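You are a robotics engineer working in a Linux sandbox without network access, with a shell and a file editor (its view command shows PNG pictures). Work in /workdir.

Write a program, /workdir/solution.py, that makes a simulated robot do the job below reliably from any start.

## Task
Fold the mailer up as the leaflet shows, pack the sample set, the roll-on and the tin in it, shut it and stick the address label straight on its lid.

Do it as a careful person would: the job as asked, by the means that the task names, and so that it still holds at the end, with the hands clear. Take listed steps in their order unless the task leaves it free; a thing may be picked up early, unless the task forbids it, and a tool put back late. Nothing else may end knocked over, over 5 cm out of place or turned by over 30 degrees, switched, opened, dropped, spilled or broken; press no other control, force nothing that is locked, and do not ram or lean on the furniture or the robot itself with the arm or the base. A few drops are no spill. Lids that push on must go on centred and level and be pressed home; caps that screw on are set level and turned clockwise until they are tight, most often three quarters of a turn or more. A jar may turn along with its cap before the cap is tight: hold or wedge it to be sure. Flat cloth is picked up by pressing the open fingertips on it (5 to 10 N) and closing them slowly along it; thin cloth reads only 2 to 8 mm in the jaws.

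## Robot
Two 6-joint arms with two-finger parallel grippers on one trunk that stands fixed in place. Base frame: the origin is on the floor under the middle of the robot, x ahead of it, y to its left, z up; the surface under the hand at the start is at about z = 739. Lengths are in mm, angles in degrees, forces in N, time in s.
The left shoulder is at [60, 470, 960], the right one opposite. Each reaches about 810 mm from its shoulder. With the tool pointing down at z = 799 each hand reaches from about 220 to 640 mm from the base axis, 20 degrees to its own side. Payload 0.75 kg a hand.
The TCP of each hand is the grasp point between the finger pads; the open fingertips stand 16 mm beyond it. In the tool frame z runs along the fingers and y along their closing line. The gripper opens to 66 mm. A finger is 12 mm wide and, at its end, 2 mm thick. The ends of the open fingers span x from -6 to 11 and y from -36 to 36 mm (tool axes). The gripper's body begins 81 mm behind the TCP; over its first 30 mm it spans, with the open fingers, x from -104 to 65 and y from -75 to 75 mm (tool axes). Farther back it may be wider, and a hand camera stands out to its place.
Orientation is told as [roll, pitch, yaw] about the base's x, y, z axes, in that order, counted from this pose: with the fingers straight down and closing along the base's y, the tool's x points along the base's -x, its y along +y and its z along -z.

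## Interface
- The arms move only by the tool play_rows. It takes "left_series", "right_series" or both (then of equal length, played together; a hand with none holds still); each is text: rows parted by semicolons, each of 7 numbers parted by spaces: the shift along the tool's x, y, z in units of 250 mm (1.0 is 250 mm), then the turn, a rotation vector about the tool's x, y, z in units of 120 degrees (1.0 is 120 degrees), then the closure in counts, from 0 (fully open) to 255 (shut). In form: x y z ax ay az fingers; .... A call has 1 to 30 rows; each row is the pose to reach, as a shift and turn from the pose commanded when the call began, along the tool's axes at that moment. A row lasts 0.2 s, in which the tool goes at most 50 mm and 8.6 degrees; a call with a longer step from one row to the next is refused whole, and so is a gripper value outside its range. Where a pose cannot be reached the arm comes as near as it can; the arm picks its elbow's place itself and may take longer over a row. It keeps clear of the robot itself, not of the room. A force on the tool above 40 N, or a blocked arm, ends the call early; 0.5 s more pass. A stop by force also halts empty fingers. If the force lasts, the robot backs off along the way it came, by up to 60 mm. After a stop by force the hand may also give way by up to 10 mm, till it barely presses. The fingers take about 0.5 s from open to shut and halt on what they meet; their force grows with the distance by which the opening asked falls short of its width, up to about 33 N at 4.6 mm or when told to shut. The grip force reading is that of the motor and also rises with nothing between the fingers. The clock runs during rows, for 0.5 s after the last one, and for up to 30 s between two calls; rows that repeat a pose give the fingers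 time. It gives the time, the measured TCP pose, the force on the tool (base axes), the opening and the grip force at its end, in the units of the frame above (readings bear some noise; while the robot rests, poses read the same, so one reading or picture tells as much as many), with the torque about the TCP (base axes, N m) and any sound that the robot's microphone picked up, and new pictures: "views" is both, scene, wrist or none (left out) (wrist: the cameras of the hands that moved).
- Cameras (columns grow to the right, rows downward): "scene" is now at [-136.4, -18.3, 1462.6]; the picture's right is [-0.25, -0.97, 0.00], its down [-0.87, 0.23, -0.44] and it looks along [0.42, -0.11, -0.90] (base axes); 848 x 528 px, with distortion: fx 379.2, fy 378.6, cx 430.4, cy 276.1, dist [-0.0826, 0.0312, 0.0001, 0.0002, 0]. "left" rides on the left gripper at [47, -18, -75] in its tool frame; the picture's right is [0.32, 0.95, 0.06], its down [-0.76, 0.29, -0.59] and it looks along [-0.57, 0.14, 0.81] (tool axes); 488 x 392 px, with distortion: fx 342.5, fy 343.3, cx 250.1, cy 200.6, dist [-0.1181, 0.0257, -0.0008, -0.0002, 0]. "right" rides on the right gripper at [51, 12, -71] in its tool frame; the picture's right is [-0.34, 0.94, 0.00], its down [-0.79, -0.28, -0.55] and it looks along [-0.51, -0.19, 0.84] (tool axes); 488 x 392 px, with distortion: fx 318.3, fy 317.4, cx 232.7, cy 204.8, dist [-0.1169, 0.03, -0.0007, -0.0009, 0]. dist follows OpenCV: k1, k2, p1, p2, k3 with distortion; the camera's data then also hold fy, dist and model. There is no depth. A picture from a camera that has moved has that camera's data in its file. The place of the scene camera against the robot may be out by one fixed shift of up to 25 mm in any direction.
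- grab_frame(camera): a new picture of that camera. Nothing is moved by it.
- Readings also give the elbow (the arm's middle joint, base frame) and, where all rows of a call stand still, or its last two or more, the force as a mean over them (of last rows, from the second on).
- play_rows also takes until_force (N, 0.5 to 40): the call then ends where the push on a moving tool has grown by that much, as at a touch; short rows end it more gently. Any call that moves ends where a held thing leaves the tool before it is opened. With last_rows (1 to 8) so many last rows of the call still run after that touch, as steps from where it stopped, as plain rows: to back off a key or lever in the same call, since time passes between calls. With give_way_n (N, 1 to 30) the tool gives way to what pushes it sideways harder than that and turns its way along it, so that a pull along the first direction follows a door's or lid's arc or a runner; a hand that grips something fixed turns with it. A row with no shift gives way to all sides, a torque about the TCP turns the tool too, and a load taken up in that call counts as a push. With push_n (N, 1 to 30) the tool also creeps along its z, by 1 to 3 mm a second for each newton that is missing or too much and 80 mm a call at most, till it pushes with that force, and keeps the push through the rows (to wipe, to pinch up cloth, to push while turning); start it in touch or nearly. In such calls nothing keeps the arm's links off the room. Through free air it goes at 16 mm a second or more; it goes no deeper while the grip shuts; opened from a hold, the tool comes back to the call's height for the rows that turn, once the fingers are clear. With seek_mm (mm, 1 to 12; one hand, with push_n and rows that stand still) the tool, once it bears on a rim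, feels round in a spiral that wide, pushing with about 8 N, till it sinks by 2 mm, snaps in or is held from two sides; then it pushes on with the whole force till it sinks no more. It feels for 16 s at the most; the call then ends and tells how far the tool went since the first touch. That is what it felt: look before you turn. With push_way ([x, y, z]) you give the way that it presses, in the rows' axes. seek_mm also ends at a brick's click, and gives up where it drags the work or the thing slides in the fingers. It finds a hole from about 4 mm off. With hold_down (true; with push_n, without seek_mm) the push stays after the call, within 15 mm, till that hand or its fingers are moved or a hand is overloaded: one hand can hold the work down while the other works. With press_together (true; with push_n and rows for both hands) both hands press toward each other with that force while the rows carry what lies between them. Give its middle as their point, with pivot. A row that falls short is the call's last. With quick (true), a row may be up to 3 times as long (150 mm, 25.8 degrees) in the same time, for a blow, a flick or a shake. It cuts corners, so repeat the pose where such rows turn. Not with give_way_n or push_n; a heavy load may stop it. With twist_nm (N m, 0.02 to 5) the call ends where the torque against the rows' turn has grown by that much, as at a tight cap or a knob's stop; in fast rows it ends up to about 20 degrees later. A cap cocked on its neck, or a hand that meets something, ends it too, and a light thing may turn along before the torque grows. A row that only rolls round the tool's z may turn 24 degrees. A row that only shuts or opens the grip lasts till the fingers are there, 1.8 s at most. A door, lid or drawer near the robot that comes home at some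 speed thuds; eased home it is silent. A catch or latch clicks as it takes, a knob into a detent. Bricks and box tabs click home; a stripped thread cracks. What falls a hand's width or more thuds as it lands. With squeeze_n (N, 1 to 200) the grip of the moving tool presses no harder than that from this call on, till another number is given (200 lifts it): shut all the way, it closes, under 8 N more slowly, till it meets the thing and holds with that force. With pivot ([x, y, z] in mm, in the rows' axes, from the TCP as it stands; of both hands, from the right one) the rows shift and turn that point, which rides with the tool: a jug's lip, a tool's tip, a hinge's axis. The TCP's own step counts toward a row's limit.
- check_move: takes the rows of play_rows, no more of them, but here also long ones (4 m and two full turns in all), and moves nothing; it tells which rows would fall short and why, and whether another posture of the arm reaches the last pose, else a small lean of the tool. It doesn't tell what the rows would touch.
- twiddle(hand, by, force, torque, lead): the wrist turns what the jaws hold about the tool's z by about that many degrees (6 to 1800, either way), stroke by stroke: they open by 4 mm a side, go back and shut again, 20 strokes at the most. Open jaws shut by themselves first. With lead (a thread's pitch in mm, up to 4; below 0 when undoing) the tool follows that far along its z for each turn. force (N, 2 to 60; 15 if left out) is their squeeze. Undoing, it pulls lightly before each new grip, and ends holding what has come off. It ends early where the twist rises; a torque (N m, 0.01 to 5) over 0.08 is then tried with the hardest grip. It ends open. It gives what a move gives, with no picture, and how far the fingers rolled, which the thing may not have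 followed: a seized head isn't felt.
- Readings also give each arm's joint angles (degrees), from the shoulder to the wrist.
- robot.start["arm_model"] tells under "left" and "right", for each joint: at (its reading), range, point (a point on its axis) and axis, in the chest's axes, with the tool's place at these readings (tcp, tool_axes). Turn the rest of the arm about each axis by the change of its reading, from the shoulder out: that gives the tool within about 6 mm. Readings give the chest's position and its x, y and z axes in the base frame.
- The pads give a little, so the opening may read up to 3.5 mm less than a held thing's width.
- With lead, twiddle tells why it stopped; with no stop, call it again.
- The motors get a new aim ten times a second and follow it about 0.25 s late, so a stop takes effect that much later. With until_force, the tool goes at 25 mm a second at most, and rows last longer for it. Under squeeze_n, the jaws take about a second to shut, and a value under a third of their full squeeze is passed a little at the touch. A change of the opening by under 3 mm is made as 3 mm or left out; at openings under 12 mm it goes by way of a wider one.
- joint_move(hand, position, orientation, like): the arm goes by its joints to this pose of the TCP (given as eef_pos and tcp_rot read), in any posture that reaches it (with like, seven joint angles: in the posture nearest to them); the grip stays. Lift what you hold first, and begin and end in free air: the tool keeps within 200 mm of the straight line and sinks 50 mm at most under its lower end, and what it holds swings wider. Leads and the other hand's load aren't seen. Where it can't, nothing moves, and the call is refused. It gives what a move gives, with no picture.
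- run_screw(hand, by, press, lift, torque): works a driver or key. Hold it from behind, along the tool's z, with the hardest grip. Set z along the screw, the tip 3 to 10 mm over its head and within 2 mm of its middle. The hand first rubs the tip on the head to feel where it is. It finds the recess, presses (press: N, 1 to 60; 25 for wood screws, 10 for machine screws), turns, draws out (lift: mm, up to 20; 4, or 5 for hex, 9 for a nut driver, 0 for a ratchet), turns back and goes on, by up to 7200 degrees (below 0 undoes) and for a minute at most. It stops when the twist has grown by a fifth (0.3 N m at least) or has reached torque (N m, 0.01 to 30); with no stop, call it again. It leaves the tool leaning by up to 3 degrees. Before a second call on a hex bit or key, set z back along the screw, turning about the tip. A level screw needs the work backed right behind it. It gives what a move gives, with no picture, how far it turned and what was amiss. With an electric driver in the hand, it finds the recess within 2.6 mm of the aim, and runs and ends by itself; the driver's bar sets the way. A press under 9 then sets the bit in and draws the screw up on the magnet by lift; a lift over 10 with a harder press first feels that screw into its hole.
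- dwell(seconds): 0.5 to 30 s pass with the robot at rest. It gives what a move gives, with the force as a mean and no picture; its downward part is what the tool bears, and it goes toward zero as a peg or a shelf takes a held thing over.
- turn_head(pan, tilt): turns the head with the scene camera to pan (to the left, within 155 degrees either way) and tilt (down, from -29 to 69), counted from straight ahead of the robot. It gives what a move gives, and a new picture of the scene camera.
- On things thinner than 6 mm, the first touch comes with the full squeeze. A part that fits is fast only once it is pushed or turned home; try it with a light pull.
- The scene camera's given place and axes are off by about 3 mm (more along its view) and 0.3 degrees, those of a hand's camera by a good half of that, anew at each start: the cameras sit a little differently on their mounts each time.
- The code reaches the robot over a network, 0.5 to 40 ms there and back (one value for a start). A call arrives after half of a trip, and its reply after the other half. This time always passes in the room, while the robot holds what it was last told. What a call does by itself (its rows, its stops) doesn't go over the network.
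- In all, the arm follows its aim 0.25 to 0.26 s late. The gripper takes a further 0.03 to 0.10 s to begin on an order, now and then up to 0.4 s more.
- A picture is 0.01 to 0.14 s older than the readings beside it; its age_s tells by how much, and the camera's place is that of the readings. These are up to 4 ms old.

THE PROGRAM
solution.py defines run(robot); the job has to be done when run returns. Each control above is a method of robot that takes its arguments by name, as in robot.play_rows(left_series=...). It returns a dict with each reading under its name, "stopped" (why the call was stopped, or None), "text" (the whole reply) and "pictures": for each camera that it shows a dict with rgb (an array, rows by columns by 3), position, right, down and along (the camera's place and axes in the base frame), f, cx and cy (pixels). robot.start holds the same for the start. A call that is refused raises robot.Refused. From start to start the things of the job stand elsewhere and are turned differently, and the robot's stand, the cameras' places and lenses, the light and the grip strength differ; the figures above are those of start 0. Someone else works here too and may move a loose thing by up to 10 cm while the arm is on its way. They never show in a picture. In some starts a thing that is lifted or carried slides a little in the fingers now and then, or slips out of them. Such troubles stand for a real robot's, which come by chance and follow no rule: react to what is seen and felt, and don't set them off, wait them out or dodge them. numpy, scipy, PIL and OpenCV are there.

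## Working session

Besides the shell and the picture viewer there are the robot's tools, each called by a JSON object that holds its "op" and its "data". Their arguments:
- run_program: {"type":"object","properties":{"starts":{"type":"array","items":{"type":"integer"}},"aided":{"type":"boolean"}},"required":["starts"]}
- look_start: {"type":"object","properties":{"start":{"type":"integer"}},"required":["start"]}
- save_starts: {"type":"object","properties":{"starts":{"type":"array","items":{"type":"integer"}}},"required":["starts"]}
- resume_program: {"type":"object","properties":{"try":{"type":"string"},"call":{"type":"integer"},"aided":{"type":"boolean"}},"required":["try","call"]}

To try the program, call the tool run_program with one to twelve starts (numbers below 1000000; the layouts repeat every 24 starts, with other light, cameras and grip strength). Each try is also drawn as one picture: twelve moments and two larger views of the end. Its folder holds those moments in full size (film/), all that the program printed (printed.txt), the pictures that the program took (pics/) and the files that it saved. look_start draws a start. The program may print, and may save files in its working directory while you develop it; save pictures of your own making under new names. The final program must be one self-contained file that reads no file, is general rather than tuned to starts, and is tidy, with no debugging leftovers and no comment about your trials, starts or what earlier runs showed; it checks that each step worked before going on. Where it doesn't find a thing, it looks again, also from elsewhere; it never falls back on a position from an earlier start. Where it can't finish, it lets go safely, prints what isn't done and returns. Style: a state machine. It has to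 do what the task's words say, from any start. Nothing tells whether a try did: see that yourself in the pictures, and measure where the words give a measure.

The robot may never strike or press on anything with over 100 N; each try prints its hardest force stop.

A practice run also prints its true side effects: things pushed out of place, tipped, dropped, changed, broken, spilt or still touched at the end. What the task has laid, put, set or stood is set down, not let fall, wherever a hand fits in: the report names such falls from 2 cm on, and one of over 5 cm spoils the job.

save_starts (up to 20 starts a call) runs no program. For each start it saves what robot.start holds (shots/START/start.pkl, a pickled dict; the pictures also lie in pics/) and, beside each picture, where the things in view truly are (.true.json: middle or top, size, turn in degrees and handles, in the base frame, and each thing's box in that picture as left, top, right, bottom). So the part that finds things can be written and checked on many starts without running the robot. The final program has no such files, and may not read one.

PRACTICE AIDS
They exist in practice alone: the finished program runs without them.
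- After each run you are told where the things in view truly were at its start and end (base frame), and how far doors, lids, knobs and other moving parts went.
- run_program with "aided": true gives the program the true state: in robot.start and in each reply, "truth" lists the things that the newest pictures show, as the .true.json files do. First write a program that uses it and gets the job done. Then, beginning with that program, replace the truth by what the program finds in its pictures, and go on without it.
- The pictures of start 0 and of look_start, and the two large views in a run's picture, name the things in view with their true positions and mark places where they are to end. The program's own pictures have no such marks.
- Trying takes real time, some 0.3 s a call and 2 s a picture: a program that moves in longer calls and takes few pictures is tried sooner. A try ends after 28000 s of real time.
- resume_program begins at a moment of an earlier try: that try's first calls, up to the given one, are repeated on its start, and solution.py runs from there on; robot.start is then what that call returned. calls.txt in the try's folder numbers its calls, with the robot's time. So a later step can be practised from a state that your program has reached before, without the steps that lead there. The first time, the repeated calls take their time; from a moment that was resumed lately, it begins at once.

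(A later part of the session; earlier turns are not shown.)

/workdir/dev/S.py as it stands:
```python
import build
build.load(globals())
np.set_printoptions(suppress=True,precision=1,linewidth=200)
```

```bash
cd /workdir/dev; cat src/40_finding.py; cat harness.py; cat exp.py loader.py l1.py ed.py t30.py ov show
```

```text
# ---------------------------------------------------------------- finding things in pictures

class Grid:
    """Points over a part of the table. Rows follow x and columns y."""

    def __init__(self, low, high, step):
        self.low, self.step = vec(*low), step
        self.xy = np.stack(np.meshgrid(*(np.arange(a, b, step) for a, b in zip(low, high)), indexing="ij"), -1)

    def points(self, z=0.0):
        return np.insert(self.xy.astype(float), 2, z, -1)

    def cover(self, polygons):
        mask = np.zeros(self.xy.shape[:2], np.uint8)
        for corners in polygons:
            cells = ((np.asarray(corners)[:, :2] - self.low) / self.step)[:, ::-1]
            cv2.fillConvexPoly(mask, cv2.convexHull(np.clip(cells, -9999, 9999).round().astype(np.int32)), 1)
        return mask


def rectangle(length, width):
    return np.array([(1, 1), (-1, 1), (-1, -1), (1, -1)]) * (length / 2, width / 2)


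@dataclass
class Solid:
    """A flat-topped thing: a box, a round tin, or the label on its feeder."""

    size: np.ndarray
    height: float
    rim: Cue
    foot: Cue = Cue.HIDDEN
    round: bool = False
    place: np.ndarray = field(default_factory=lambda: np.eye(4))

    @property
    def outline(self):
        if self.round:
            return self.size[0] / 2 * np.array([(cos(angle), sin(angle)) for angle in range(0, 360, 10)])
        return rectangle(*self.size)

    def corners(self, z=0.0):
        return apply(self.place, np.insert(self.outline, 2, z, 1))

    def edges(self):
        """Marks along the top's outline, then along the foot's."""
        first = self.corners()
        second = np.roll(first, -1, 0)
        count = 36 // len(first)
        foot = np.concatenate([first + (second - first) * (i + 1) / (count + 1) for i in range(count)])
        along = np.tile((second - first) / np.linalg.norm(second - first, axis=1, keepdims=True), (2 * count, 1))
        return np.concatenate([foot + (0, 0, self.height), foot]), along, np.cross(along, (0, 0, 1))

    def seen_in(self, picture):
        points, _, outward = self.edges()
        near = np.sum((picture.eye - points) * outward, 1) > 0.1 * np.linalg.norm(picture.eye - points, axis=1)
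        top = np.arange(len(points)) < len(points) / 2
        return np.zeros_like(points), np.where(top, np.where(near & bool(self.foot), Cue.BRIGHT, self.rim), np.where(near, self.foot, Cue.HIDDEN))

    def varied(self, change):
        return replace(self, place=self.place @ spot(*change[:3]), size=self.size + change[3:5], height=self.height + change[5])


GOODS = {
    "sample set": Solid(vec(85, 52), 16, Cue.SHADE, Cue.DARK),
    "roll-on": Solid(vec(91, 30), 16, Cue.PALE, Cue.GREEN),
    "tin": Solid(vec(49, 49), 16, Cue.BRIGHT, round=True),
}
LABEL = Solid(vec(80, 56), 75.5, Cue.PAPER)
LABEL_GRIP = 29


def solid_candidates(solid, picture, middles, count):
    """The places on a grid at which the picture shows most of the solid's outline."""
    margin = math.ceil(np.linalg.norm(solid.size) / 2 / middles.step)
    grid = Grid(middles.low - margin * middles.step, middles.xy[-1, -1] + (margin + 0.5) * middles.step, middles.step)
    toward_eye = picture.eye[:2] - grid.xy
    levels = [(grid.points(z), cue) for z, cue in ((solid.height, solid.rim), (0, solid.foot)) if cue]
    levels = [(picture.project(points), [picture.project(points + step) for step in grid.step * np.eye(3)[:2]], cue) for points, cue in levels]
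    shown = []
    for angle in range(0, 360, 15):
        responses = [picture.response(cue, px, (by_x - px) * cos(angle) + (by_y - px) * sin(angle)) for px, (by_x, by_y), cue in levels]
        response = np.where(toward_eye @ (cos(angle), sin(angle)) > 0, responses[-1], responses[0])
        shown.append(np.clip(response, -0.5, 1))
    rows, columns = middles.xy.shape[:2]
    yaws = [0] if solid.round else range(-90, 90, 5)
    scores = np.zeros((len(yaws), rows, columns), np.float32)
    for score, yaw in zip(scores, yaws):
        points, _, outward = replace(solid, place=spot(0, 0, yaw)).edges()
        for (i, j), direction in zip((points[points[:, 2] == 0, :2] / grid.step).round().astype(int) + margin, outward):
            score += shown[round(heading(direction) / 15) % len(shown)][i:i + rows, j:j + columns]
    best, candidates = scores.max(0), []
    for _ in range(count):
        cell = np.unravel_index(best.argmax(), best.shape)
        candidates.append(replace(solid, place=spot(*middles.xy[cell], yaws[scores[(slice(None), *cell)].argmax()])))
        best[np.linalg.norm(middles.xy - middles.xy[cell], axis=-1) < 15] = 0
    return candidates


def fit_solid(solid, picture):
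    """Fits a solid to the picture. Its support also tells how plain the surface is on which it is seen."""
    pixel = np.linalg.norm(solid.place[:3, 3] - picture.eye) / picture.K[0, 0]
    reaches = [max(2, round(millimetres / pixel)) for millimetres in (5, 4, 2.5, 2)]
    fit = fit_edges(solid.varied, [5, 5, 5, *(0.03 * solid.size), 0.5], [picture], reaches)
    points, _, outward = fit.shape.edges()
    outermost = (np.sum((picture.eye - points) * outward, 1) > 0) == (np.arange(len(points)) >= len(points) / 2)
    around = picture.project(points + outward * (4 + 2 * pixel))[outermost]
    return replace(fit, support=fit.support * (1 - 0.5 * np.mean(picture.at(picture.busy, around))))


def fit_held_label(label, pinch, picture):
    """Fits the label's shift, turn, droop and height against the place where it is pinched."""
    def build(change):
        droop = pose((0, 0, change[4]), turn("y", 6 + change[3]))
        return replace(label, height=0, place=pinch @ spot(*change[:3]) @ droop @ spot(LABEL_GRIP, 0))

    def fitted(guess):
        fit = fit_edges(lambda change: build(guess + change), [5, 5, 6, 3, 1.5], [picture], (14, 10, 6, 4, 3))
        return replace(fit, values=guess + fit.values)

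    guesses = [vec(0, shift, yaw, 0, 0) for shift in (0, -8, 8) for yaw in (0, -12, 12, -24, 24)]
    return max(map(fitted, guesses), key=lambda fit: fit.support)


def match_outline(mailer, picture, yaws, reach):
    """Shifts and turns the mailer over the table till it best covers the card in the picture."""
    span, step = 440, 4
    middle = apply(mailer.place, (110, 0, 0))[:2]
    points = Grid(middle - span - reach, middle + span + reach - 1, step).points()
    px = picture.project(points)
    near = (picture.eye[2] / np.linalg.norm(points - picture.eye, axis=-1)) ** 2 * ((points - picture.eye) @ picture.T[:3, 2] > 20)
    votes = np.float32((2 * picture.at(picture.card, px) - 1) * (1 - picture.at(picture.dark, px)) * picture.holds(px) * near)
    matches = []
    for yaw in yaws:
        turned = mailer.moved(mailer.place @ spot(0, 0, yaw))
        shadows = [picture.eye + (corners - picture.eye) * picture.eye[2] / np.maximum(picture.eye[2] - corners[:, 2:], 1)
                   for corners in turned.corners()]
        cover = np.float32(Grid(middle - span, middle + span - 1, step).cover(shadows))
        _, score, _, cell = cv2.minMaxLoc(cv2.matchTemplate(votes, cover, cv2.TM_CCORR))
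        matches.append((score, turned.moved(spot(*(vec(*cell)[::-1] * step - reach)) @ turned.place)))
    return max(matches, key=lambda match: match[0])[1]


def find_line(picture, middle, direction, length, offsets):
    """The clearest straight edge on the table near this direction, as a frame whose x runs along it, and its clarity."""
    lines = []
    for yaw in np.arange(direction - 10, direction + 10, 0.25):
        frame = spot(*middle, yaw)
        points = apply(frame, Grid((-length / 2, offsets[0]), (length / 2, offsets[1]), 2).points())
        px = picture.project(points)
        response = picture.response(Cue.BRIGHT, px, picture.project(points + 3 * frame[:3, 1]) - px)
        response = np.clip(response, -0.3, 0.3) * (picture.at(picture.blocked | picture.card, px) == 0)
        clarity = np.mean([np.abs(part.mean(0)) for part in np.array_split(response, 8)], 0)
        lines.append((frame @ spot(0, offsets[0] + 2 * clarity.argmax()), clarity.max()))
    return max(lines, key=lambda line: line[1])


def fit_mailer(mailer, pictures, loose=(), reaches=(6, 4, 3, 2, 2)):
    """Fits the mailer's place, its front and back wall and the loose folds to the pictures."""
    names = list({"front wall": 0, "back wall": 0, "lid": 0, **dict.fromkeys(loose)})

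    def build(change):
        return mailer.moved(mailer.place @ spot(*change[:3])).folded({name: mailer.folds[name] + more for name, more in zip(names, change[3:])})

    return fit_edges(build, [8, 8, 4] + [6 if name in loose else 1.5 for name in names], pictures, reaches)


def sweep_fold(mailer, pictures, name):
    """The mailer with this fold at the angle that the pictures bear out best."""
    def score(angle, slack):
        return likeness(mailer.folded({name: angle}), pictures, slack) - min(4, 0.15 * abs(angle - mailer.folds[name]))

    def refined(angle):
        return angle + fit_edges(lambda change: mailer.folded({name: angle + change[0]}), [4], pictures, (4, 2)).values[0]

    angles = np.arange(-20 if "ear" in name else 0, 121, 4)
    scores = np.pad([score(angle, 2.2) for angle in angles], 1, constant_values=-np.inf)
    peaks = np.flatnonzero((scores[1:-1] >= scores[:-2]) & (scores[1:-1] >= scores[2:]))
    candidates = [mailer.folds[name], *angles[peaks[np.argsort(-scores[peaks + 1])[:3]]]]
    return mailer.folded({name: max(map(refined, candidates), key=lambda angle: score(angle, 1.5))})


def aim_camera(picture, blank):
    """Turns a hand's camera about the wrist till the card that its picture shows lies roughly on the blank."""
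    grid, wrist = Grid((-200, -700), (900, 700), 3), pose((0, 0, -100))
    cover = grid.cover(blank.corners())
    px = 10 * np.argwhere(picture.blocked[::10, ::10] == 0)[:, ::-1]
    px = px[picture.rays(px) @ picture.T[2, :3] < -0.35]
    rays, votes = picture.rays(px), 2 * picture.at(picture.card, px) - 1

    def overlap(T):
        points = T[:2, 3] - rays @ T[:2, :3].T * (T[2, 3] / (rays @ T[2, :3]))[:, None]
        return votes @ map_coordinates(cover, ((points - grid.low) / grid.step).T, order=0)

    turns = itertools.product(steps(-10, 10, 1.25), steps(-10, 10, 1.25), steps(-9, 9, 3))
    picture.T = max((picture.T @ wrist @ pose(axes=from_rotvec(swing)) @ inverse(wrist) for swing in turns), key=overlap)


def fit_camera(picture, blank, spread, reaches):
    """Puts the picture's camera where the blank shows it to be. A seventh value of the spread lets the blank turn."""
    given = picture.T
    fit = fit_edges(lambda change: blank.moved(given @ inverse(nudged(given, change)) @ blank.place @ spot(0, 0, sum(change[6:]))),
                    spread, [picture], reaches)
    picture.T = nudged(given, fit.values)
    return fit


def calibrate(arm, sights):
    """Sets the arm's joint offsets, footing and camera mount from where its camera was seen to be. Gives the misfit."""
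    offsets, footing, camera, middle = arm.offsets, arm.footing, arm.camera, spot(350, 0)
    spread = np.r_[[2.0] * 6, 15, 15, 15, 0.15, 0.15, 0.3, 1.5, 1.5, 2, 0.2, 0.2, 0.2]
    floor = np.diag([0.3, 0.3, 0.3, 0.1, 0.1, 0.1]) ** 2
    weights = [np.linalg.cholesky(np.linalg.inv(2 * np.linalg.inv(information + 1e-4 * np.eye(6)) + floor)).T for _, _, information in sights]

    def misfits(change):
        arm.offsets = offsets + change[:6]
        arm.footing = nudged(middle, change[6:]) @ inverse(middle) @ footing
        arm.camera = nudged(camera, change[12:])
        errors = [inverse(seen) @ arm.pose_at(q) @ arm.camera for q, seen, _ in sights]
        return np.concatenate([W @ np.r_[error[:3, 3], rotvec(error[:3, :3])] for W, error in zip(weights, errors)] + [change / spread])

    remaining = misfits(least_squares(misfits, np.zeros(len(spread)), loss="soft_l1", f_scale=2, x_scale=spread).x)
    arm.aim = Way(arm.pose, arm.aim.opening)
    return np.median(np.abs(remaining))


def track_mailer(mailer, pictures, loose):
    """The fit of the mailer to the pictures, the last of which is the scene camera's. The loose folds may be at any angle."""
    def settled(guess):
        fit = fit_mailer(guess, pictures)
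        guess = fit.shape
        for name in loose:
            guess = sweep_fold(guess, pictures, name)
        return fit_mailer(guess, pictures, loose, (3, 2, 2)) if loose else fit

    fit = settled(mailer)
    elsewhere = match_outline(fit.shape, pictures[-1], range(-45, 46, 3), 160)
    if np.any(np.greater(gap(elsewhere.place, fit.shape.place), (6, 4))):
        fit = max(fit, settled(fit_mailer(mailer.moved(elsewhere.place), pictures[-1:]).shape), key=lambda fit: likeness(fit.shape, pictures, 1.5))
    return fit


def coverage(mailer, picture):
    """Grows with the card in the picture that the mailer covers, and falls with all else that it covers."""
    step = max(2, round(6 * picture.K[0, 0] / np.linalg.norm(picture.eye - mailer.place[:3, 3])))
    px = step * np.argwhere(picture.blocked[::step, ::step] == 0)[:, ::-1]
    outline = picture.project(mailer.edges()[0])
    px = px[np.all((px > outline.min(0)) & (px < outline.max(0)), 1)]
    covered = np.isfinite(mailer.first_hit(picture.eye, apply(picture.T, picture.rays(px)))) if len(px) else []
    return np.sum(2 * picture.at(picture.card, px[covered]) - 1)


def likeness(mailer, pictures, slack):
    return agreement(mailer, pictures, slack) + 0.2 * sum(coverage(mailer, picture) for picture in pictures)
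# tracing and truth stand-ins (development only)
from S import *
import sys, pickle, time
def short(n): return ''.join(w[0] for w in n.split()) if ' ' in n else n
def showp(P): return '(%.0f %.0f y%.0f'%(*P[:2,3],round(heading(P[:3,0]))+0.)+(' t%.0f)'%np.degrees(np.arccos(P[2,2])) if P[2,2]<.9996 else ')')
def show(M): return showp(M.place)+' '+' '.join('%s:%.0f'%(short(n),a) for n,a in M.folds.items() if abs(a)>1.5)
def iv(v): return ','.join('%.0f'%x for x in np.round(v)+0.)
def caller(skip=('30_motion','harness')):
    f=sys._getframe(1)
    while f.f_back and (any(s in f.f_code.co_filename for s in skip) or f.f_code.co_name in('each','<lambda>','<listcomp>','<dictcomp>','approach','leave','prepare')): f=f.f_back
    return '%s:%d'%(f.f_code.co_name,f.f_lineno)
class TRig(Rig):
    def __init__(s,robot):
        s.n=0; s.truth={}; s.tz=None; s.last={}; s.quiet=False; s.local=type(robot).__name__=='Fake'; s.W=np.eye(4); super().__init__(robot); s.note(robot.start)
    def note(s,r):
        for t in r.get('truth',[]): s.truth[t['name']]=dict(t,n=s.n)
        if s.tz is None and 'mailer' in s.truth: s.tz=s.truth['mailer']['centre'][2]-1.5
    def real(s):
        if s.local: return s.robot.mailer()
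        m=s.truth['mailer']; M=Mailer(s.W@pose(vec(*m['centre'])-(0,0,s.tz+1.5),turn('z',m['yaw']+90)@turn('x',m['tilt'])))
        for n,t in s.truth.items():
            if 'now' in t and n[7:] in PANELS: M.folds[n[7:]]=t['now']
        return M
    keep=None; was={}
    def call(s,c,**a):
        if not s.local:
            with open('states.pkl','ab') as g: pickle.dump(dict(n=s.n,arms=s.arms,truth=s.truth,tz=s.tz,W=s.W,clicks=s.clicks,keep=s.keep() if s.keep else None),g)
        try: r=super().call(c,**a)
        except Refusal as e: print('\n   REFUSED',caller(),str(e)[:200],end=''); raise
        s.n+=1; s.note(r); s.t=r.get("time_s",getattr(s,"t",0))
        if s.quiet and not r.get('stopped') or c=='grab_frame' or c=='dwell' and a['seconds']<1 and not r.get('heard'): return r
        o='  %d %.0fs %s'%(s.n,r.get('time_s',0),caller()); M=s.real() if s.local or 'mailer' in s.truth else None
        if M is not None:
            now={'place':showp(M.place),**{short(n):'%s:%.0f'%(short(n),round(v)+0.) for n,v in M.folds.items()}}
            for n in (*GOODS,'address label'):
                if n in s.truth: t=s.truth[n]; now[n]='%s(%s y%.0f t%.0f)'%(n[:4],iv(apply(s.W,t['centre'])-(0,0,s.tz)),t['yaw'],t['tilt'])
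            o+=' '+' '.join(v for k,v in now.items() if s.last.get(k,k+':0')!=v); s.last=now
        if s.local: o+=' | '+' '.join('%s=%.0f'%kv for kv in s.robot.touch.items() if kv[1]>.05 and not abs(kv[1]-s.was.get(kv[0],0))<.35*kv[1]); s.was=dict(s.robot.touch); o=o+' '+r['text']; s.robot.touch={}
        else:
            ex={k:r[k] for k in r if not k.startswith(('left_','right_','chest','head','time','text','truth','pictures','stops','stopped')) and 'allow a turn' not in k}
            if ex: o+=' '+str(ex)
        if r.get('stopped'): o+=' (left tool)' if 'left the tool' in r['stopped'] else ' STOPPED '+r['stopped'][:90]
        if c=='joint_move': o+=' q '+iv(s.arms[a['hand']].q)
        print('\n'+o,end=''); return r
    split=0; after=None
    def move_both(s,paths,*a,**k):
        n=max(map(len,paths.values()))
        if s.split and n>s.split+1:
            for i in range(0,n,s.split):
                s.move_both({h:p[i:i+s.split] or p[-1:] for h,p in paths.items()},*a,**k)
                if s.after: s.after(list(paths)[0])
            return
        try: super().move_both(paths,*a,**k)
        finally:
            if not s.quiet:
                for h in paths: arm=s.arms[h]; print(' [%s lag %s F %s o%.0f]'%(h[0].upper(),iv(arm.lag),iv(arm.force),arm.opening),end='')
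def flatten(M): return M.moved(spot(*M.place[:2,3],heading(M.place[:3,0])))
class TEyes(Eyes):
    cheat=True
    def picture(s,camera):
        P=super().picture(camera); r=s.rig; d=dict(r.reply['pictures'][camera]); d['rgb']=cv2.imencode('.png',d['rgb'])[1]; P.id='k_%03d_%s.pkl'%(r.n,camera)
        pickle.dump(dict(pic=d,T=P.T,cam=camera,truth=dict(r.truth),W=r.W,tz=r.tz,by=caller(('30_motion','harness','50_eyes')),mailer=(s.mailer.place,s.mailer.folds),arms={h:dict(pose=a.pose,q=a.q,opening=a.opening,points=apply(a.footing,a.joints.forward(a.q+a.offsets)[1])) for h,a in r.arms.items()}),open(P.id,'wb'))
        s.ids=getattr(s,'ids',[])+[P.id]; return P
    def calibrate_arms(s):
        s.rig.quiet=True
        try: super().calibrate_arms()
        finally: s.rig.quiet=False
    def sight_blank(s,side):
        r=super().sight_blank(side); print('\n# sights',side,len(r),end=''); s.gauge=True; return r
    def observe(s,side=None,*loose):
        r=s.rig; prior=s.mailer; s.ids=[]; n0=r.n
        if getattr(s,'gauge',0) and 'mailer' in r.truth: r.W=np.eye(4); r.W=pose((*(prior.place-r.real().place)[:2,3],0)); s.gauge=False; print('\n# gauge',iv(r.W[:2,3]),end='')
        t=time.process_time()
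        try: M=super().observe(side,*loose)
        finally:
            T=r.real() if 'mailer' in r.truth else None; fresh=[n for n in PANELS if r.truth.get('mailer '+n,{}).get('n',-1)>n0]; by=caller(('30_motion','harness','50_eyes'))
            with open('obs.pkl','ab') as g: pickle.dump(dict(n=r.n,by=by,ids=s.ids,prior=(prior.place,prior.folds),loose=loose,true=T and (T.place,T.folds),fresh=fresh),g)
        o='\n# %d %s'%(r.n,by)
        if T:
            d=inverse(T.place)@M.place; o+=' '+showp(T.place)+' '+' '.join('%s:%.0f'%(short(n),T.folds[n]) for n in PANELS if n in loose or n in fresh and abs(T.folds[n]-prior.folds[n])>4)
            o+=' ERR '+iv([*d[:2,3],heading(d[:3,0])])+' '+' '.join('%s%+.0f'%(short(n),M.folds[n]-T.folds[n]) for n in fresh if abs(M.folds[n]-T.folds[n])>5)
            if s.cheat: s.mailer=flatten(T).folded({n:prior.folds[n] for n in PANELS if n not in fresh})
        else: o+=' '+showp(M.place)+' '+' '.join('%s:%.0f'%(short(n),M.folds[n]) for n in PANELS if n in loose or abs(M.folds[n]-prior.folds[n])>4)
        print(o,end=''); return s.mailer
    def search(s,solid,picture,grid,*a):
        f=super().search(solid,picture,grid,*a); r=s.rig; n=next((n for n,g in GOODS.items() if (g.rim,g.foot,g.round)==(solid.rim,solid.foot,solid.round)),'address label'); o='\n# %s %s '%(picture.id[2:-4],n)
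        if f: o+=showp(f.place)
        if f and n in r.truth: t=r.truth[n]; o+=' ERR '+iv([*(f.place[:2,3]-apply(r.W,t['centre'])[:2]),0 if f.round else wrap(heading(f.place[:3,0])-t['yaw']-90*(n not in GOODS),180)])
        print(o,end=''); return f
class LocalEyes(Eyes):
    def picture(s,c): return type('P',(),dict(T=np.eye(4)))
    def observe(s,*a): s.mailer=flatten(s.rig.real()); return s.mailer
    def seek(s,name,solid,*a):
        b=s.rig.robot.d.body(name); return replace(solid,place=spot(*b.xpos[:2]*1000,heading(b.xmat.reshape(3,3)[:,0])))
    def search(s,solid,*a): return s.seek(next(n for n,g in GOODS.items() if g.rim==solid.rim),solid)
class TJob(Job):
    until=None
    def step(s):
        if s.state.name==s.until: s.state=State.DONE; return
        s.rig.keep=lambda:dict(eyes={k:v for k,v in s.eyes.__dict__.items() if k!='rig'},state=s.state.name,job={k:v for k,v in s.__dict__.items() if k not in('rig','eyes','state','failures','visits','until') and not isinstance(v,Hands)})
        print('\n## %d %.0fs %s '%(s.rig.n,getattr(s.rig,"t",0),s.state.name),end=''); super().step()
    def let_go(s,*a): print('#! recover',end=''); super().let_go(*a)
def start(robot,run=None,n=None):
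    if run is None: rig=TRig(robot); return rig,TJob(rig,TEyes(rig))
    with open(f'/workdir/runs/{run}/states.pkl','rb') as g:
        while True:
            d=pickle.load(g)
            if d['n']==n: break
    rig=TRig.__new__(TRig); k=d.pop('keep'); rig.__dict__.update(d,robot=robot,reply=robot.start,last={},quiet=False,local=False); rig.note(robot.start)
    e=TEyes(rig); e.__dict__.update(k['eyes']); J=TJob(rig,e); J.__dict__.update(k['job']); J.state=State[k['state']]; return rig,J
def local(k=0,items=None,**kw):
    import sim,viz
    st,tr,tz=viz.shot(k); L=spot(*tr['address label']['centre'][:2],tr['address label']['yaw']+90); FD=L@spot(43,0)
    its=[(n,(items or {}).get(n[:1],(*tr[n]['centre'][:2],tr[n]['yaw'])),tr[n]['size']) for n in GOODS]
    f=sim.Fake(**{'place':(*tr['mailer']['centre'][:2],tr['mailer']['yaw']+90),'feeder':(*FD[:2,3],heading(FD[:3,0])),'items':its,**kw}); rig=TRig(f)
    for a in rig.arms.values(): a.aim=Way(a.pose,66)
    e=LocalEyes(rig); e.observe(); e.label=replace(LABEL,place=L); e.table_edge,e.leaflet=pickle.load(open('lines.pkl','rb'))[k]
    e.goods={n:e.seek(n,replace(g,size=vec(*tr[n]['size'][:2]))) for n,g in GOODS.items()}
    return f,rig,TJob(rig,e)
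def qrange(f):
    for h in SIDES: q=np.array(f.qlog[h]); print('\n',h,q.min(0).round(),q.max(0).round(),'min|j5|',abs(q[:,4]).min().round(),end='')
def qs(arm,ways,seed=(0,50,0),every=1):
    import copy
    a=copy.copy(arm); a.joints=copy.copy(arm.joints); a.joints.range=arm.joints.range.copy(); a.joints.range[[3,5]]=(-999,999); q=vec(45,35,85,*seed); o=[]
    for i,w in enumerate(ways):
        q,m=a.angles_for(w.pose,q)
        if i%every==0 or i==len(ways)-1: o.append(iv(q)+('!%.0f'%m if m>1 else ''))
    print(arm.side,'  '.join(o))
_c=Arm.commands
def commands(s,ways):
    q=s.q; Q=[]
    for w in ways: q=s.angles_for(w.pose,q)[0]; Q.append(q)
    Q=np.array([s.q]+Q); lo,hi=s.joints.range.T; room=np.minimum(Q-lo,hi-Q).min(0); jump=abs(np.diff(Q,axis=0)).max()
    if room.min()<4 or jump>35: print('\n#! %s %s room j%d %.0f jump %.0f'%(s.side,caller(),room.argmin()+1,room.min(),jump),end='')
    return _c(s,ways)
Arm.commands=commands
import S; S.TRIES=3; TEyes.cheat=False
rig,J=start(robot); J.run()
import sys, traceback, shutil
sys.path.insert(0,'/workdir/dev')
def run(robot):
    env={'robot':robot}
    out=open('out.txt','w',buffering=1); old=sys.stdout; sys.stdout=out
    src=open('/workdir/dev/exp.py').read(); open('exp.py','w').write(src)
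    import build; open('built.py','w').write(build.text())
    try: exec(compile('from harness import *\n'+src,'exp','exec'),env)
    except Exception: traceback.print_exc(file=out)
    try: env["rig"].call("grab_frame",camera="scene")
    except Exception: pass
    sys.stdout=old; out.close()
# usage: l1.py "kwargs" "code" [sheet args]
from harness import *
def F(**k):
    return {n:k[short(n)] for n in PANELS if short(n) in k}
W=dict(fw=95,bw=95); E=dict(W,fw=90.5,bw=90.5,lfe=82,lbe=82,rfe=82,rbe=82); SD=dict(low=2,lwt=7,liw=14,row=2,rwt=7,riw=14)
L=dict(E,lfe=90,lbe=90,low=90,lwt=90,liw=90); B=dict(L,rfe=90,rbe=90,row=90,rwt=90,riw=90); PK=dict(s=(527,152,90),t=(527,70,0),r=(582,150,90))
kw=eval('dict(%s)'%sys.argv[1]); split=kw.pop('split',0); quiet=kw.pop('quiet',0)
f,rig,J=local(**kw); rig.split=split; rig.quiet=quiet; H=J.folding; C=J.carrying; O=H.eyes.observe
def setf(**k):
    for n,a in F(**k).items(): i=f.N.index(n); f.rest[i]=a; f.d.qpos[f.ja[i]]=np.radians(a)
    O()
def go(a,b): J.state=State[a]; J.until=b; J.run()
import S; S.TRIES=1
try: exec(sys.argv[2])
except Trouble as e: print('\nTROUBLE',e)
print('\nEND %.0fs'%f.d.time,show(f.mailer()),*[n[0]+iv(f.d.body(n).xpos*1000) for n in GOODS],end=''); qrange(f); print()
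if quiet: print(' '.join('%s=%.0f'%kv for kv in f.touch.items()))
if len(sys.argv)>3: T=lambda a,b,n=8:np.linspace(a,b,n); eval('f.sheet(%s)'%sys.argv[3])
# helper: replace a def (function or method) in a source file by name, or append to the last class
import re,textwrap
def put(path,src):
    path='/workdir/dev/src/'+path; s=open(path).read()
    for m in re.finditer(r'(?ms)^( *)def (\w+)\(.*?(?=^\1def |\Z)',src):
        ind,name,new=m.group(1),m.group(2),m.group(0).rstrip()+'\n'
        o=re.search(r'(?m)^%sdef %s\(.*\n(?:(?:%s .*)?\n)*'%(ind,name,ind),s)
        if o: old=o.group(0); s=s[:o.start()]+new+old[len(old.rstrip())+1:]+s[o.end():]
        else: s=s.rstrip()+('\n\n' if ind else '\n\n\n')+new
    open(path,'w').write(s)
def drop(path,*names):
    path='/workdir/dev/src/'+path; s=open(path).read()
    for n in names:
        s,k=re.subn(r'(?m)^( *)def %s\(.*\n(?:(?:\1 .*)?\n)*'%n,'',s); assert k==1,n
    open(path,'w').write(s)
def sub(path,*pairs):
    path='/workdir/dev/src/'+path; s=open(path).read()
    for a,b in zip(pairs[::2],pairs[1::2]): assert a in s,a; s=s.replace(a,b)
    open(path,'w').write(s)
from harness import *
import glob
class R: start={}
def load(run,n): return start(R,run,n)
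if __name__=='__main__':
  for run in sorted(glob.glob('../runs/05[89]*')):
    try: rig,J=load(run[8:],130)
    except EOFError: continue
    print(run[8:],[a.offsets.round(1) for a in rig.arms.values()])
  rig,J=load('059_start2',326); H=J.folding
  for a in rig.arms.values(): a.offsets=np.zeros(6)
  for side,pl in (('right',(398,40)),('right',(398,110)),('right',(385,-10)),('left',(385,-10))):
    J.eyes.mailer=J.eyes.mailer.moved(spot(*pl)); s=SIDES[side]
    W=[H.side_finger(side,1,*k) for k in ((260,8,25,0),(225,36,42,0),(135,83,60,35),(86,86,69,58),(86,70,35,20),(90,60,15,10),(90,54,0,10),(90,12,0,10),(90,140,0,10))]; W.append(H.station(side,W[-1]))
    for seed in ((-150,-50,20),(30,50,-160)): qs(rig.arms[side],W,seed)
#!/bin/bash
for f in "$@"; do echo "== $f"; grep -a -o '^## [0-9]* [0-9]*s [A-Z_]*\|[A-Z_]\{4,\}: .*\|letting go.*\|Traceback.*\|[A-Za-z]*Error.*\|^END.*\|Not done.*' $f | sed 's/^## \([0-9]*\) [0-9]*s /\1 /' | cut -c1-260 | tr '\n' ';'; echo; done
#!/bin/bash
awk -v a=$2 -v b=$3 '{n=($1=="#"||$1=="##")?$2:$1; if(n+0>0)m=n+0; if(m>=a&&m<=b)print}' /workdir/runs/$1/out.txt | cut -c1-${4:-190}
```

View /workdir/start0/pics/000_scene.png

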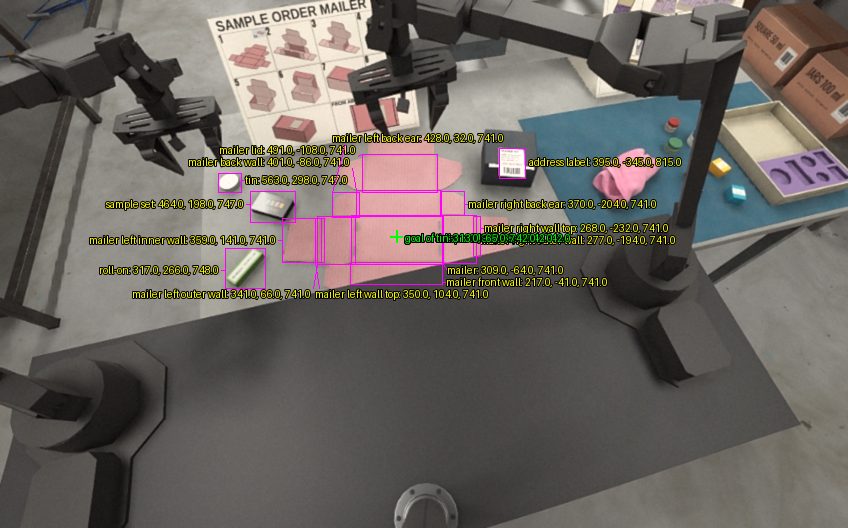

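```bash
cd /workdir/dev; ./ov ../runs/059*/out.txt; cat top.py viz.py; nproc
```

```text
== ../runs/059_start0/out.txt
0 MEASURE;83 SURVEY;88 LAY_OUT;106 LAY_OUT;124 LAY_OUT;133 LAY_OUT;135 START_BACK_WALL;180 MOVE_UP;196 START_FRONT_WALL;217 FOLD_FRONT_WALL;239 FOLD_RIGHT_EARS;287 ROLL_RIGHT_SIDE;324 FOLD_LEFT_EARS;359 ROLL_LEFT_SIDE;394 PACK;423 PACK;457 PACK;482 FOLD_LID_FLAPS;560 SHUT;SHUT: the lid stands at 86 degrees;574 SHUT;SHUT: the lid stands at 24 degrees;587 SHUT;SHUT: the mailer is not recognised;Not done: shutting the lid, sticking the label on;
== ../runs/059_start1/out.txt
0 MEASURE;83 SURVEY;92 LAY_OUT;110 LAY_OUT;LAY_OUT: the roll-on is not between the fingers;123 LAY_OUT;141 LAY_OUT;150 LAY_OUT;152 START_BACK_WALL;197 MOVE_UP;213 START_FRONT_WALL;234 FOLD_FRONT_WALL;256 FOLD_RIGHT_EARS;304 ROLL_RIGHT_SIDE;342 FOLD_LEFT_EARS;377 ROLL_LEFT_SIDE;412 PACK;441 PACK;468 PACK;500 FOLD_LID_FLAPS;578 SHUT;SHUT: the lid stands at 54 degrees;592 SHUT;SHUT: the lid stands at 55 degrees;605 SHUT;SHUT: the lid stands at 55 degrees;Not done: shutting the lid, sticking the label on;
== ../runs/059_start2/out.txt
0 MEASURE;75 SURVEY;80 LAY_OUT;105 LAY_OUT;130 LAY_OUT;148 LAY_OUT;157 LAY_OUT;159 START_BACK_WALL;204 MOVE_UP;220 START_FRONT_WALL;241 FOLD_FRONT_WALL;263 FOLD_RIGHT_EARS;311 ROLL_RIGHT_SIDE;ROLL_RIGHT_SIDE: the right arm has no posture for [368. -51.  70.];328 ROLL_RIGHT_SIDE;ROLL_RIGHT_SIDE: the right arm has no posture for [368. -51.  70.];329 ROLL_RIGHT_SIDE;ROLL_RIGHT_SIDE: the right arm has no posture for [368. -51.  70.];Not done: folding the mailer, packing the goods, shutting the lid, sticking the label on;
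== ../runs/059_start3/out.txt
0 MEASURE;79 SURVEY;84 LAY_OUT;102 LAY_OUT;120 LAY_OUT;LAY_OUT: the tin is not between the fingers;133 LAY_OUT;151 LAY_OUT;160 LAY_OUT;162 START_BACK_WALL;207 MOVE_UP;223 START_FRONT_WALL;244 FOLD_FRONT_WALL;266 FOLD_RIGHT_EARS;314 ROLL_RIGHT_SIDE;351 FOLD_LEFT_EARS;386 ROLL_LEFT_SIDE;421 PACK;450 PACK;PACK: the sample set is still out of grasp;459 PACK;493 PACK;PACK: the tin is still out of grasp;502 PACK;534 FOLD_LID_FLAPS;FOLD_LID_FLAPS: the move was stopped: left hand out of reach, approached as far as the arm can;549 FOLD_LID_FLAPS;FOLD_LID_FLAPS: the move was stopped: left hand out of reach, approached as far as the arm can;557 FOLD_LID_FLAPS;FOLD_LID_FLAPS: the move was stopped: left hand out of reach, approached as far as the arm can;Not done: shutting the lid, sticking the label on;
== ../runs/059_start5/out.txt
0 MEASURE;87 SURVEY;92 LAY_OUT;110 LAY_OUT;128 LAY_OUT;LAY_OUT: the tin is not between the fingers;141 LAY_OUT;159 LAY_OUT;168 LAY_OUT;170 START_BACK_WALL;215 MOVE_UP;231 START_FRONT_WALL;252 FOLD_FRONT_WALL;274 FOLD_RIGHT_EARS;322 ROLL_RIGHT_SIDE;ROLL_RIGHT_SIDE: the right arm does not reach [ 350. -297.  230.];letting go: the right arm does not reach [ 350. -297.  230.];359 ROLL_RIGHT_SIDE;388 FOLD_LEFT_EARS;423 ROLL_LEFT_SIDE;461 PACK;497 PACK;524 PACK;549 FOLD_LID_FLAPS;627 SHUT;SHUT: the lid stands at 53 degrees;641 SHUT;SHUT: the lid stands at 54 degrees;654 SHUT;SHUT: the lid stands at 55 degrees;Not done: shutting the lid, sticking the label on;
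== ../runs/059_start6/out.txt
0 MEASURE;77 SURVEY;82 LAY_OUT;100 LAY_OUT;118 LAY_OUT;127 LAY_OUT;129 START_BACK_WALL;174 MOVE_UP;190 START_FRONT_WALL;211 FOLD_FRONT_WALL;233 FOLD_RIGHT_EARS;281 ROLL_RIGHT_SIDE;318 FOLD_LEFT_EARS;353 ROLL_LEFT_SIDE;ROLL_LEFT_SIDE: the left arm has no posture for [351.  78.  70.];370 ROLL_LEFT_SIDE;ROLL_LEFT_SIDE: the left arm has no posture for [351.  77.  70.];371 ROLL_LEFT_SIDE;ROLL_LEFT_SIDE: the left arm has no posture for [351.  77.  70.];Not done: folding the mailer, packing the goods, shutting the lid, sticking the label on;
from S import *
import pickle,json
ims=[]
for k in range(12):
    st=pickle.load(open(f'/workdir/shots/{k}/start.pkl','rb')); tr={t['name']:t for t in json.load(open(f'/workdir/shots/{k}/pics/000_scene.true.json'))['things']}
    P=Picture(st['pictures']['scene']); P.T[:3,3]+=(7,-8,-14); tz=tr['mailer']['centre'][2]-1.5
    xs=np.arange(760,120,-2.5); ys=np.arange(480,-620,-2.5)
    im,ok=P.flatten(pose((0,0,tz)),xs,ys); im=np.ascontiguousarray(im[...,::-1])
    px=lambda p:np.array([[(480-q[1])/2.5,(760-q[0])/2.5] for q in p]).astype(np.int32)
    for n in ('sample set','roll-on','tin','address label'):
        if n in tr:
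            t=tr[n]; a,b=np.array(t['size'][:2])/2; cv2.polylines(im,[px(apply(pose(t['centre'],turn('z',t['yaw'])),[(a,b,0),(-a,b,0),(-a,-b,0),(a,-b,0)]))],True,(0,255,255))
    for x in range(200,800,100): cv2.line(im,*map(tuple,px([(x,480),(x,470)]).tolist()),(255,255,255))
    for x in range(200,800,100):
        for y in range(-600,500,100): cv2.circle(im,tuple(px([(x,y)])[0].tolist()),2 if y==0 else 1,(255,0,0),-1)
    cv2.putText(im,str(k),(3,14),0,.5,(0,255,255)); ims.append(im)
    print(k,tz,[(n[:4],tr[n]['centre'][:2],tr[n]['yaw']) for n in ('mailer','sample set','roll-on','tin','address label') if n in tr])
cv2.imwrite('/workdir/pics/m.png',np.vstack([np.hstack(ims[i:i+4]) for i in (0,4,8)]))
from S import *
import pickle,json,glob
COL={1:(0,255,0),2:(0,255,255),3:(255,128,0),4:(255,0,255),5:(0,0,255),6:(0,0,255),7:(0,255,255),8:(0,255,0),9:(0,255,0)}
def pic(d):
    P=Picture(d); P.rgb=np.array(d['rgb']); return P
def draw(P,shapes,box=None,sc=3,txt=''):
    if box is None: box=(0,0,*P.rgb.shape[1::-1])
    x0,y0,x1,y1=box; im=cv2.resize(np.pad(P.rgb,((200,200),(200,200),(0,0)))[y0+200:y1+200,x0+200:x1+200,::-1],None,fx=sc,fy=sc,interpolation=cv2.INTER_CUBIC)
    for s in shapes:
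        g=Sighting(s,P)
        for p,c in zip(g.px,g.cues): cv2.circle(im,tuple((((p-(x0,y0)+.5)*sc-.5)*8).round().astype(int).tolist()),8,COL[c],-1,cv2.LINE_AA,3)
    cv2.putText(im,txt,(3,14),0,.5,(0,255,255)); return im
def around(P,pt,w,h):
    c=P.project(np.array(pt,float)).round().astype(int); return (c[0]-w//2,c[1]-h//2,c[0]+w//2,c[1]+h//2)
def sheet(ims,cols):
    h,w=np.max([i.shape[:2] for i in ims],0); ims=[np.pad(i,((0,h-i.shape[0]),(0,w-i.shape[1]),(0,0))) for i in ims]
    while len(ims)%cols: ims.append(ims[0]*0)
    cv2.imwrite('/workdir/pics/m.png',np.vstack([np.hstack(ims[i:i+cols]) for i in range(0,len(ims),cols)]))
def true_mailer(truth,tz):
    m=truth['mailer']; return Mailer(spot(*m['centre'][:2],m['yaw']+90)).folded({n[7:]:t['now'] for n,t in truth.items() if 'now' in t and n[7:] in PANELS})
def kload(run,n,cam='scene'):
    d=pickle.load(open(glob.glob('/workdir/runs/%03d_*/k_%03d_%s.pkl'%(run,n,cam))[0],'rb')); return pic(d['pic']),d
def shot(k):
    st=pickle.load(open(f'/workdir/shots/{k}/start.pkl','rb')); tr={t['name']:t for t in json.load(open(f'/workdir/shots/{k}/pics/000_scene.true.json'))['things']}
    return st,tr,tr['mailer']['centre'][2]-1.5
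SHOTS=list(range(12))+list(range(24,36))
def K(run,name):
    d=pickle.load(open(glob.glob('/workdir/runs/%s*/k_%s*'%(run,name.replace('k_','').replace('.pkl','')))[0],'rb')); p=dict(d['pic']); p['rgb']=cv2.imdecode(p['rgb'],1); P=pic(p); P.T=d['T']; P.d=d; return P
def observations(run):
    out=[]
    with open(glob.glob('/workdir/runs/%s*/obs.pkl'%run)[0],'rb') as g:
        while True:
            try: out.append(dict(pickle.load(g),run=run))
            except EOFError: return out
def OB(run,n):
    o=next(o for o in observations(run) if o['n']==n); return load_obs(o)
def load_obs(o):
    prior=Mailer(*o['prior']); T=Mailer(*o['true']); T=Mailer(spot(*T.place[:2,3],heading(T.place[:3,0])),{n:T.folds[n] if n in o['fresh'] else prior.folds[n] for n in PANELS})
    return [K(o['run'],i) for i in o['ids']],prior,T,o
def view(P,M,txt='',w=400):
    if P.d['cam']=='scene': return draw(P,[M],around(P,apply(M.place,(20,0,50)),240,192),w/240,txt)
    return draw(P,[M],sc=w/488,txt=txt)
2
```

```bash
cd /workdir/dev; cat t31.py; sed -n 1,60p sim.py | cut -c1-220; ./show 059_start3 450 502 200 | head -60
```

```text
from t30 import *
rig,J=load('059_start3',546); H=J.folding; M=J.eyes.mailer; print(rig.arms['left'].joints.range.T)
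for pl in ((382,-27,3),(372,-6,0),(385,-10,0)):
    W=[pinching(M.moved(spot(*pl)).folded({'left lid wing':f}),'left lid wing',(203,131),0,0,-48) for f in (0,20,40,60,80,100,120,134)]
    qs(rig.arms['left'],W,(47,51,-99)); qs(rig.arms['left'],W,(-133,-51,81))
# my own rough physics stand-in, for designing motions (development only)
from S import *
import mujoco, pickle, copy
from scipy.spatial import ConvexHull
ST=pickle.load(open('/workdir/shots/0/start.pkl','rb')); TZ=739.0
def boxv(x0,x1,y0,y1,z0,z1): return [(x,y,z) for x in (x0,x1) for y in (y0,y1) for z in (z0,z1)]
FING=[(x,y,16) for x in (-6,6) for y in (0,2)]+[(-14,0,-12),(13,0,-12)]+[(-29,y,-50) for y in (5,21)]+[(24,y,-48) for y in (5,25)]+[(x,y,-75) for x in (-20,15) for y in (6,25)]
def hand(s): return {'rail':boxv(-22,17,-75,75,-97,-73),'rail2':boxv(-36,0,-50,50,-97,-85),'motor':boxv(-40,10,-22,22,-135,-97),'d405':boxv(-117,-40,-23,23,-135,-95),'cam':boxv(38,68,-s*13-15,-s*13+15,-95,-70),'wrist':bo
def S_(v): return ' '.join('%.6f'%x for x in np.ravel(v))
def quat(R): return S_(Rotation.from_matrix(R).as_quat()[[3,0,1,2]])
def short(n): return ''.join(w[0] for w in n.split()) if ' ' in n else n
class Fake:
    class Refused(Exception): pass
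    def __init__(s,place=(315,-80,0),folds={},spring=1.0,kc=2.4e-5,mu=.5,mut=.5,muf=1.0,items=(),feeder=(440,-350,0),neg=-1,err=0,seed=0,hard=.1,top=1.3):
        s.hard=hard; s.Y=17*spring
        s.kin={h:Kinematics(ST,h) for h in SIDES}; s.arm={h:Arm(ST,h) for h in SIDES}; s.spring=spring; s.G={}; meshes=[]; acts=[]; rng=np.random.default_rng(seed)
        def geom(name,v,col,extra=''):
            v=np.array(v,float); s.G[name]=(v,col); meshes.append(f'<mesh name="{name}" vertex="{S_(v/1000)}"/>')
            return f'<geom name="{name}" type="mesh" mesh="{name}" {extra}/>'
        w=f'<geom name="table" type="plane" size="2 2 .1" friction="{mut}" contype="1" conaffinity="0"/>'
        w+=geom('deck',boxv(-100,183,-400,400,20,94),(70,70,70),'contype="1" conaffinity="0"')+geom('leaflet',[(645+z*.4+d,y,z) for z in (0,250) for y in (-300,150) for d in (0,5)],(200,220,230),'contype="1" conaffinity=
        w+=geom('feeder',apply(pose((*feeder[:2],0),turn('z',feeder[2])),boxv(-58,58,-55,55,0,73)),(50,50,50),'contype="1" conaffinity="0"')
        for h,k in s.kin.items():
            bit=2 if h=='left' else 4; ct=f'contype="{bit}" conaffinity="{15-bit}" mass="0.01" friction="{muf} .005" condim="4"'; b=''
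            e=rng.normal(0,err,3)*(1,1,.6)
            for j in range(6):
                kp=57.3/Arm.GIVE[j]
                b+=f'<body name="{h}{j}" gravcomp="1" pos="{S_((vec(0,0,-TZ)+e)/1000*(j==0))}"><inertial pos="{S_(k.points[j]/1000)}" mass=".05" diaginertia="1e-4 1e-4 1e-4"/><joint name="{h}{j}" pos="{S_(k.points[j]/100
                acts.append(f'<position name="{h}{j}" joint="{h}{j}" kp="{kp}"/>')
                if j==2:
                    d=unit(k.points[4]-k.points[2]); n=np.cross(d,k.axes[2]); b+=geom(h[0].upper()+'.fore',[p+a*22*k.axes[2]+c*22*n for p in (k.points[2],k.points[4]) for a in (1,-1) for c in (1,-1)],(90,90,90),ct)
            b+=f'<body name="{h}tool" gravcomp="1" pos="{S_(k.tool[:3,3]/1000)}" quat="{quat(k.tool[:3,:3])}">'
            for n,v in hand(SIDES[h]).items(): b+=geom(h[0].upper()+'.'+n,v,(130,100,80) if h=='left' else (80,120,90),ct)
            for f in (1,-1):
                b+=f'<body gravcomp="1"><joint name="{h}f{f}" type="slide" axis="0 {f} 0" damping="300" armature="1" range="0 .033" solreflimit=".003 1"/>'+geom(h[0].upper()+'.f'+'+-'[f<0],np.array(FING)*(1,f,1),(170,130
                acts.append(f'<position name="{h}f{f}" joint="{h}f{f}" kp="14300" forcerange="-33 33"/>')
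            w+=b+'</body>'*7
        def body(n):
            p=PANELS[n]; o=p.outline.copy()
            if 'inner' in n: o[:,1]=np.clip(o[:,1],-244.8,244.8)
            if p.parent:
                d=(o-p.hinge[:2])@p.outward[:2]; o+=np.outer(np.maximum(0,1.5-d),p.outward[:2])
            for c,pc in PANELS.items():
                if pc.parent==n: d=(o-pc.hinge[:2])@pc.outward[:2]; o-=np.outer(np.maximum(0,d+(1.5 if 'wall top' in n else 0)),pc.outward[:2])
            a=cv2.contourArea(p.outline.astype(np.float32)); t=np.cross(p.outward,(0,0,1)); L=np.ptp(p.outline@t[:2])*(top if 'wall top' in n else 1)
            j=f'<joint name="{n}" pos="{S_(p.hinge/1000)}" axis="{S_(t)}" stiffness="{kc*L*57.3}" damping="{kc*L*57.3*.04}" armature="2e-5" range="{neg} 178" solreflimit=".01 1"/>' if p.parent else '<freejoint name="floo
            return f'<body name="{n}">'+j+geom(short(n),[(x,y,z) for x,y in o for z in (0,3)],(170,150,240),f'contype="8" conaffinity="15" mass="{a*4.5e-7}" friction="{mu}"')+''.join(body(c) for c,pc in PANELS.items() if
        w+=body('floor')
        for n,(x,y,a),(l,b,hh) in items:
            v=boxv(-l/2,l/2,-b/2,b/2,0,hh) if l!=b else [(l/2*cos(t),l/2*sin(t),z) for t in range(0,360,15) for z in (0,hh)]
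            w+=f'<body name="{n}" pos="{x/1000} {y/1000} .0031" euler="0 0 {a}"><freejoint/>'+geom(n,v,(90,200,200),'contype="8" conaffinity="15" mass=".04" friction=".5" solref=".006 1"').replace(f'type="mesh" mesh="{n}
        eq=''.join(f'<joint joint1="{h}f1" joint2="{h}f-1" solref=".004 1"/>' for h in SIDES)+''.join(f'<joint name="{h}{n}" joint1="{h} {n}" polycoef="1.5708 0 0 0 0" active="false" solref=".004 1" solimp=".99 .999 .001
        s.m=m=mujoco.MjModel.from_xml_string(f'<mujoco><option timestep=".001" integrator="implicitfast" cone="elliptic" impratio="10" noslip_iterations="2"/><default><geom solref=".003 1" solimp=".98 .995 .001"/></defau
        s.d=d=mujoco.MjData(m); s.N=[n for n in PANELS if n!='floor']; s.ja=np.array([m.joint(n).qposadr[0] for n in s.N])
        d.joint('floor').qpos=[place[0]/1000,place[1]/1000,0,cos(place[2]/2),0,0,sin(place[2]/2)]
        s.rest=np.array([folds.get(n,0.) for n in s.N],float); d.qpos[s.ja]=np.radians(s.rest)
        s.qa={h:np.array([m.joint(f'{h}{j}').qposadr[0] for j in range(6)]) for h in SIDES}; s.qc={}; s.op={h:66. for h in SIDES}; s.cmd={}
        for h in SIDES: s.qc[h]=vec(40,5,95,0,80,40); d.qpos[s.qa[h]]=np.radians(s.qc[h]); d.joint(h+'f1').qpos=d.joint(h+'f-1').qpos=.033; s.cmd[h]=s.kin[h].forward(s.qc[h])[0]
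        s.touch={}; s.film=[]; s.sound=''; s.qlog={h:[] for h in SIDES}; s.run({},.5); s.start={**{k:ST[k] for k in ('arm_model','chest position','chest axes','pictures')},**s.reply()}
    def run(s,goal,T):
  450 765s pack:215  [L lag 0,1,1 F 3,-3,0 o66]
## 450 765s PACK 
# 451 pack:197 (387 -10 y1) riw:99 ERR 0,0,0 riw-13
# 452_scene sample set 
# 452_scene sample set 
# 452_scene tin 
# 452_scene tin 
  453 774s come_over:96  q 39,-9,121,-8,48,13
  454 776s come_over:97  [L lag -2,-4,0 F -6,4,0 o0]
  455 778s touch_down:114 samp(587,201,8 y-90 t0) [L lag -1,0,-1 F -2,0,8 o0]
  456 779s touch_down:115  [L lag 0,0,0 F 4,-3,12 o0]
  457 782s drag:123 (384 -10 y3) bw:90 llw:2 samp(509,168,8 y-91 t0) roll(383,40,10 y1 t0) [L lag -4,-1,0 F 6,-2,2 o0]
  458 785s draw_nearer:125  [L lag 0,0,0 F 4,-3,-1 o0]
# 459_scene sample set (509 169 y-90) ERR 0,1,1PACK: the sample set is still out of grasp
#! recover
## 459 785s PACK 
# 460 pack:197 (384 -10 y3) riw:99 ERR 0,-1,0 riw-13
# 461_scene sample set 
# 461_scene sample set (509 169 y-90) ERR 0,1,1
# 461_scene tin 
# 461_scene tin 
  462 789s come_over:96  q 37,-1,109,-3,68,2
  463 792s come_over:97  [L lag 0,-1,0 F -7,4,-1 o0]
  464 794s touch_down:114  [L lag -2,1,-3 F 1,-1,11 o0]
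  465 795s touch_down:115  [L lag 0,0,0 F 0,-1,10 o0]
  466 796s drag:123 samp(507,204,8 y-90 t0) [L lag 1,6,0 F 6,-6,0 o0]
  467 799s draw_nearer:125 samp(506,205,8 y-91 t0) [L lag 0,0,0 F 4,-2,1 o0]
# 468_scene sample set (505 204 y88) ERR 0,0,-1
  469 802s come_over:96  q 45,9,98,-18,85,-44
  470 804s come_over:97  [L lag -4,-4,0 F -7,5,0 o66]
# 472_left sample set (505 206 y-90) ERR -1,1,1
  473 806s pick_up:142  [L lag 2,0,5 F 6,-4,-1 o66]
  474 807s pick_up:143  [L lag -2,2,-3 F -4,3,4 o66]
  475 808s pick_up:145 samp(505,204,8 y-90 t0) [L lag 0,2,-2 F -4,2,1 o52]
  476 809s carry:155 samp(507,201,42 y-91 t1) [L lag 1,-1,2 F 0,-1,-4 o51]
  477 810s carry:155 samp(507,260,122 y-91 t0) [L lag 1,2,1 F 6,-4,-2 o51]
  478 814s carry:155 samp(353,248,114 y-177 t1) [L lag 0,0,0 F 4,-3,-3 o51]
  479 817s carry:155 samp(373,-37,112 y-177 t0) [L lag -2,-1,-1 F -5,9,-1 o51]
  480 817s carry:155 samp(385,-35,98 y-177 t1) [L lag 2,0,0 F -6,10,0 o51]
  481 820s carry:155 samp(385,-33,20 y-177 t0) [L lag 2,2,-1 F 1,0,2 o51]
  482 820s carry:155 samp(385,-32,10 y-177 t0) [L lag 2,3,-1 F -3,5,5 o51]
  483 821s carry:165 (384 -11 y3) samp(385,-33,10 y-177 t0) roll(383,39,10 y1 t0) [L lag 2,2,-2 F 3,-6,5 o59]
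  484 823s pack:209  [L lag 0,2,-1 F 1,-2,2 o0]
  485 825s pack:210 (385 -16 y3) samp(390,-61,10 y-170 t0) roll(384,35,10 y1 t0) [L lag 2,-1,3 F 6,-10,-3 o0]
  486 826s pack:211  [L lag 0,-1,4 F 5,-10,-1 o30]
  487 827s pack:213  [L lag -3,-1,2 F 4,-9,-1 o66]
# 490 pack:214 (385 -16 y3) riw:99 ERR 0,0,0 riw-13
# 492_left roll-on (375 35 y2) ERR -9,1,1
# 492_left sample set 
  493 833s pack:215  [L lag -1,2,0 F 2,-1,0 o66]
## 493 833s PACK 
# 494 pack:197 (385 -16 y3) riw:99 ERR 0,0,0 riw-13
# 495_scene tin 
# 495_scene tin 
  496 865s come_over:96  q 37,-11,123,-1,43,-4
  497 868s come_over:97 (384 -26 y1) lid:2 llw:1 samp(388,-72,10 y-172 t0) roll(385,25,10 y-1 t0) [L lag -1,-1,1 F -6,6,0 o0]
  498 870s touch_down:114 (382 -27 y3) samp(387,-73,10 y-171 t0) roll(382,24,10 y0 t0) [L lag -2,0,0 F 0,1,9 o0]
  499 871s touch_down:115  [L lag -1,1,0 F 4,-3,6 o0]
  500 874s drag:123  [L lag 3,4,0 F -6,1,8 o0]
  501 878s draw_nearer:125  [L lag 0,0,0 F 4,-2,0 o0]
```

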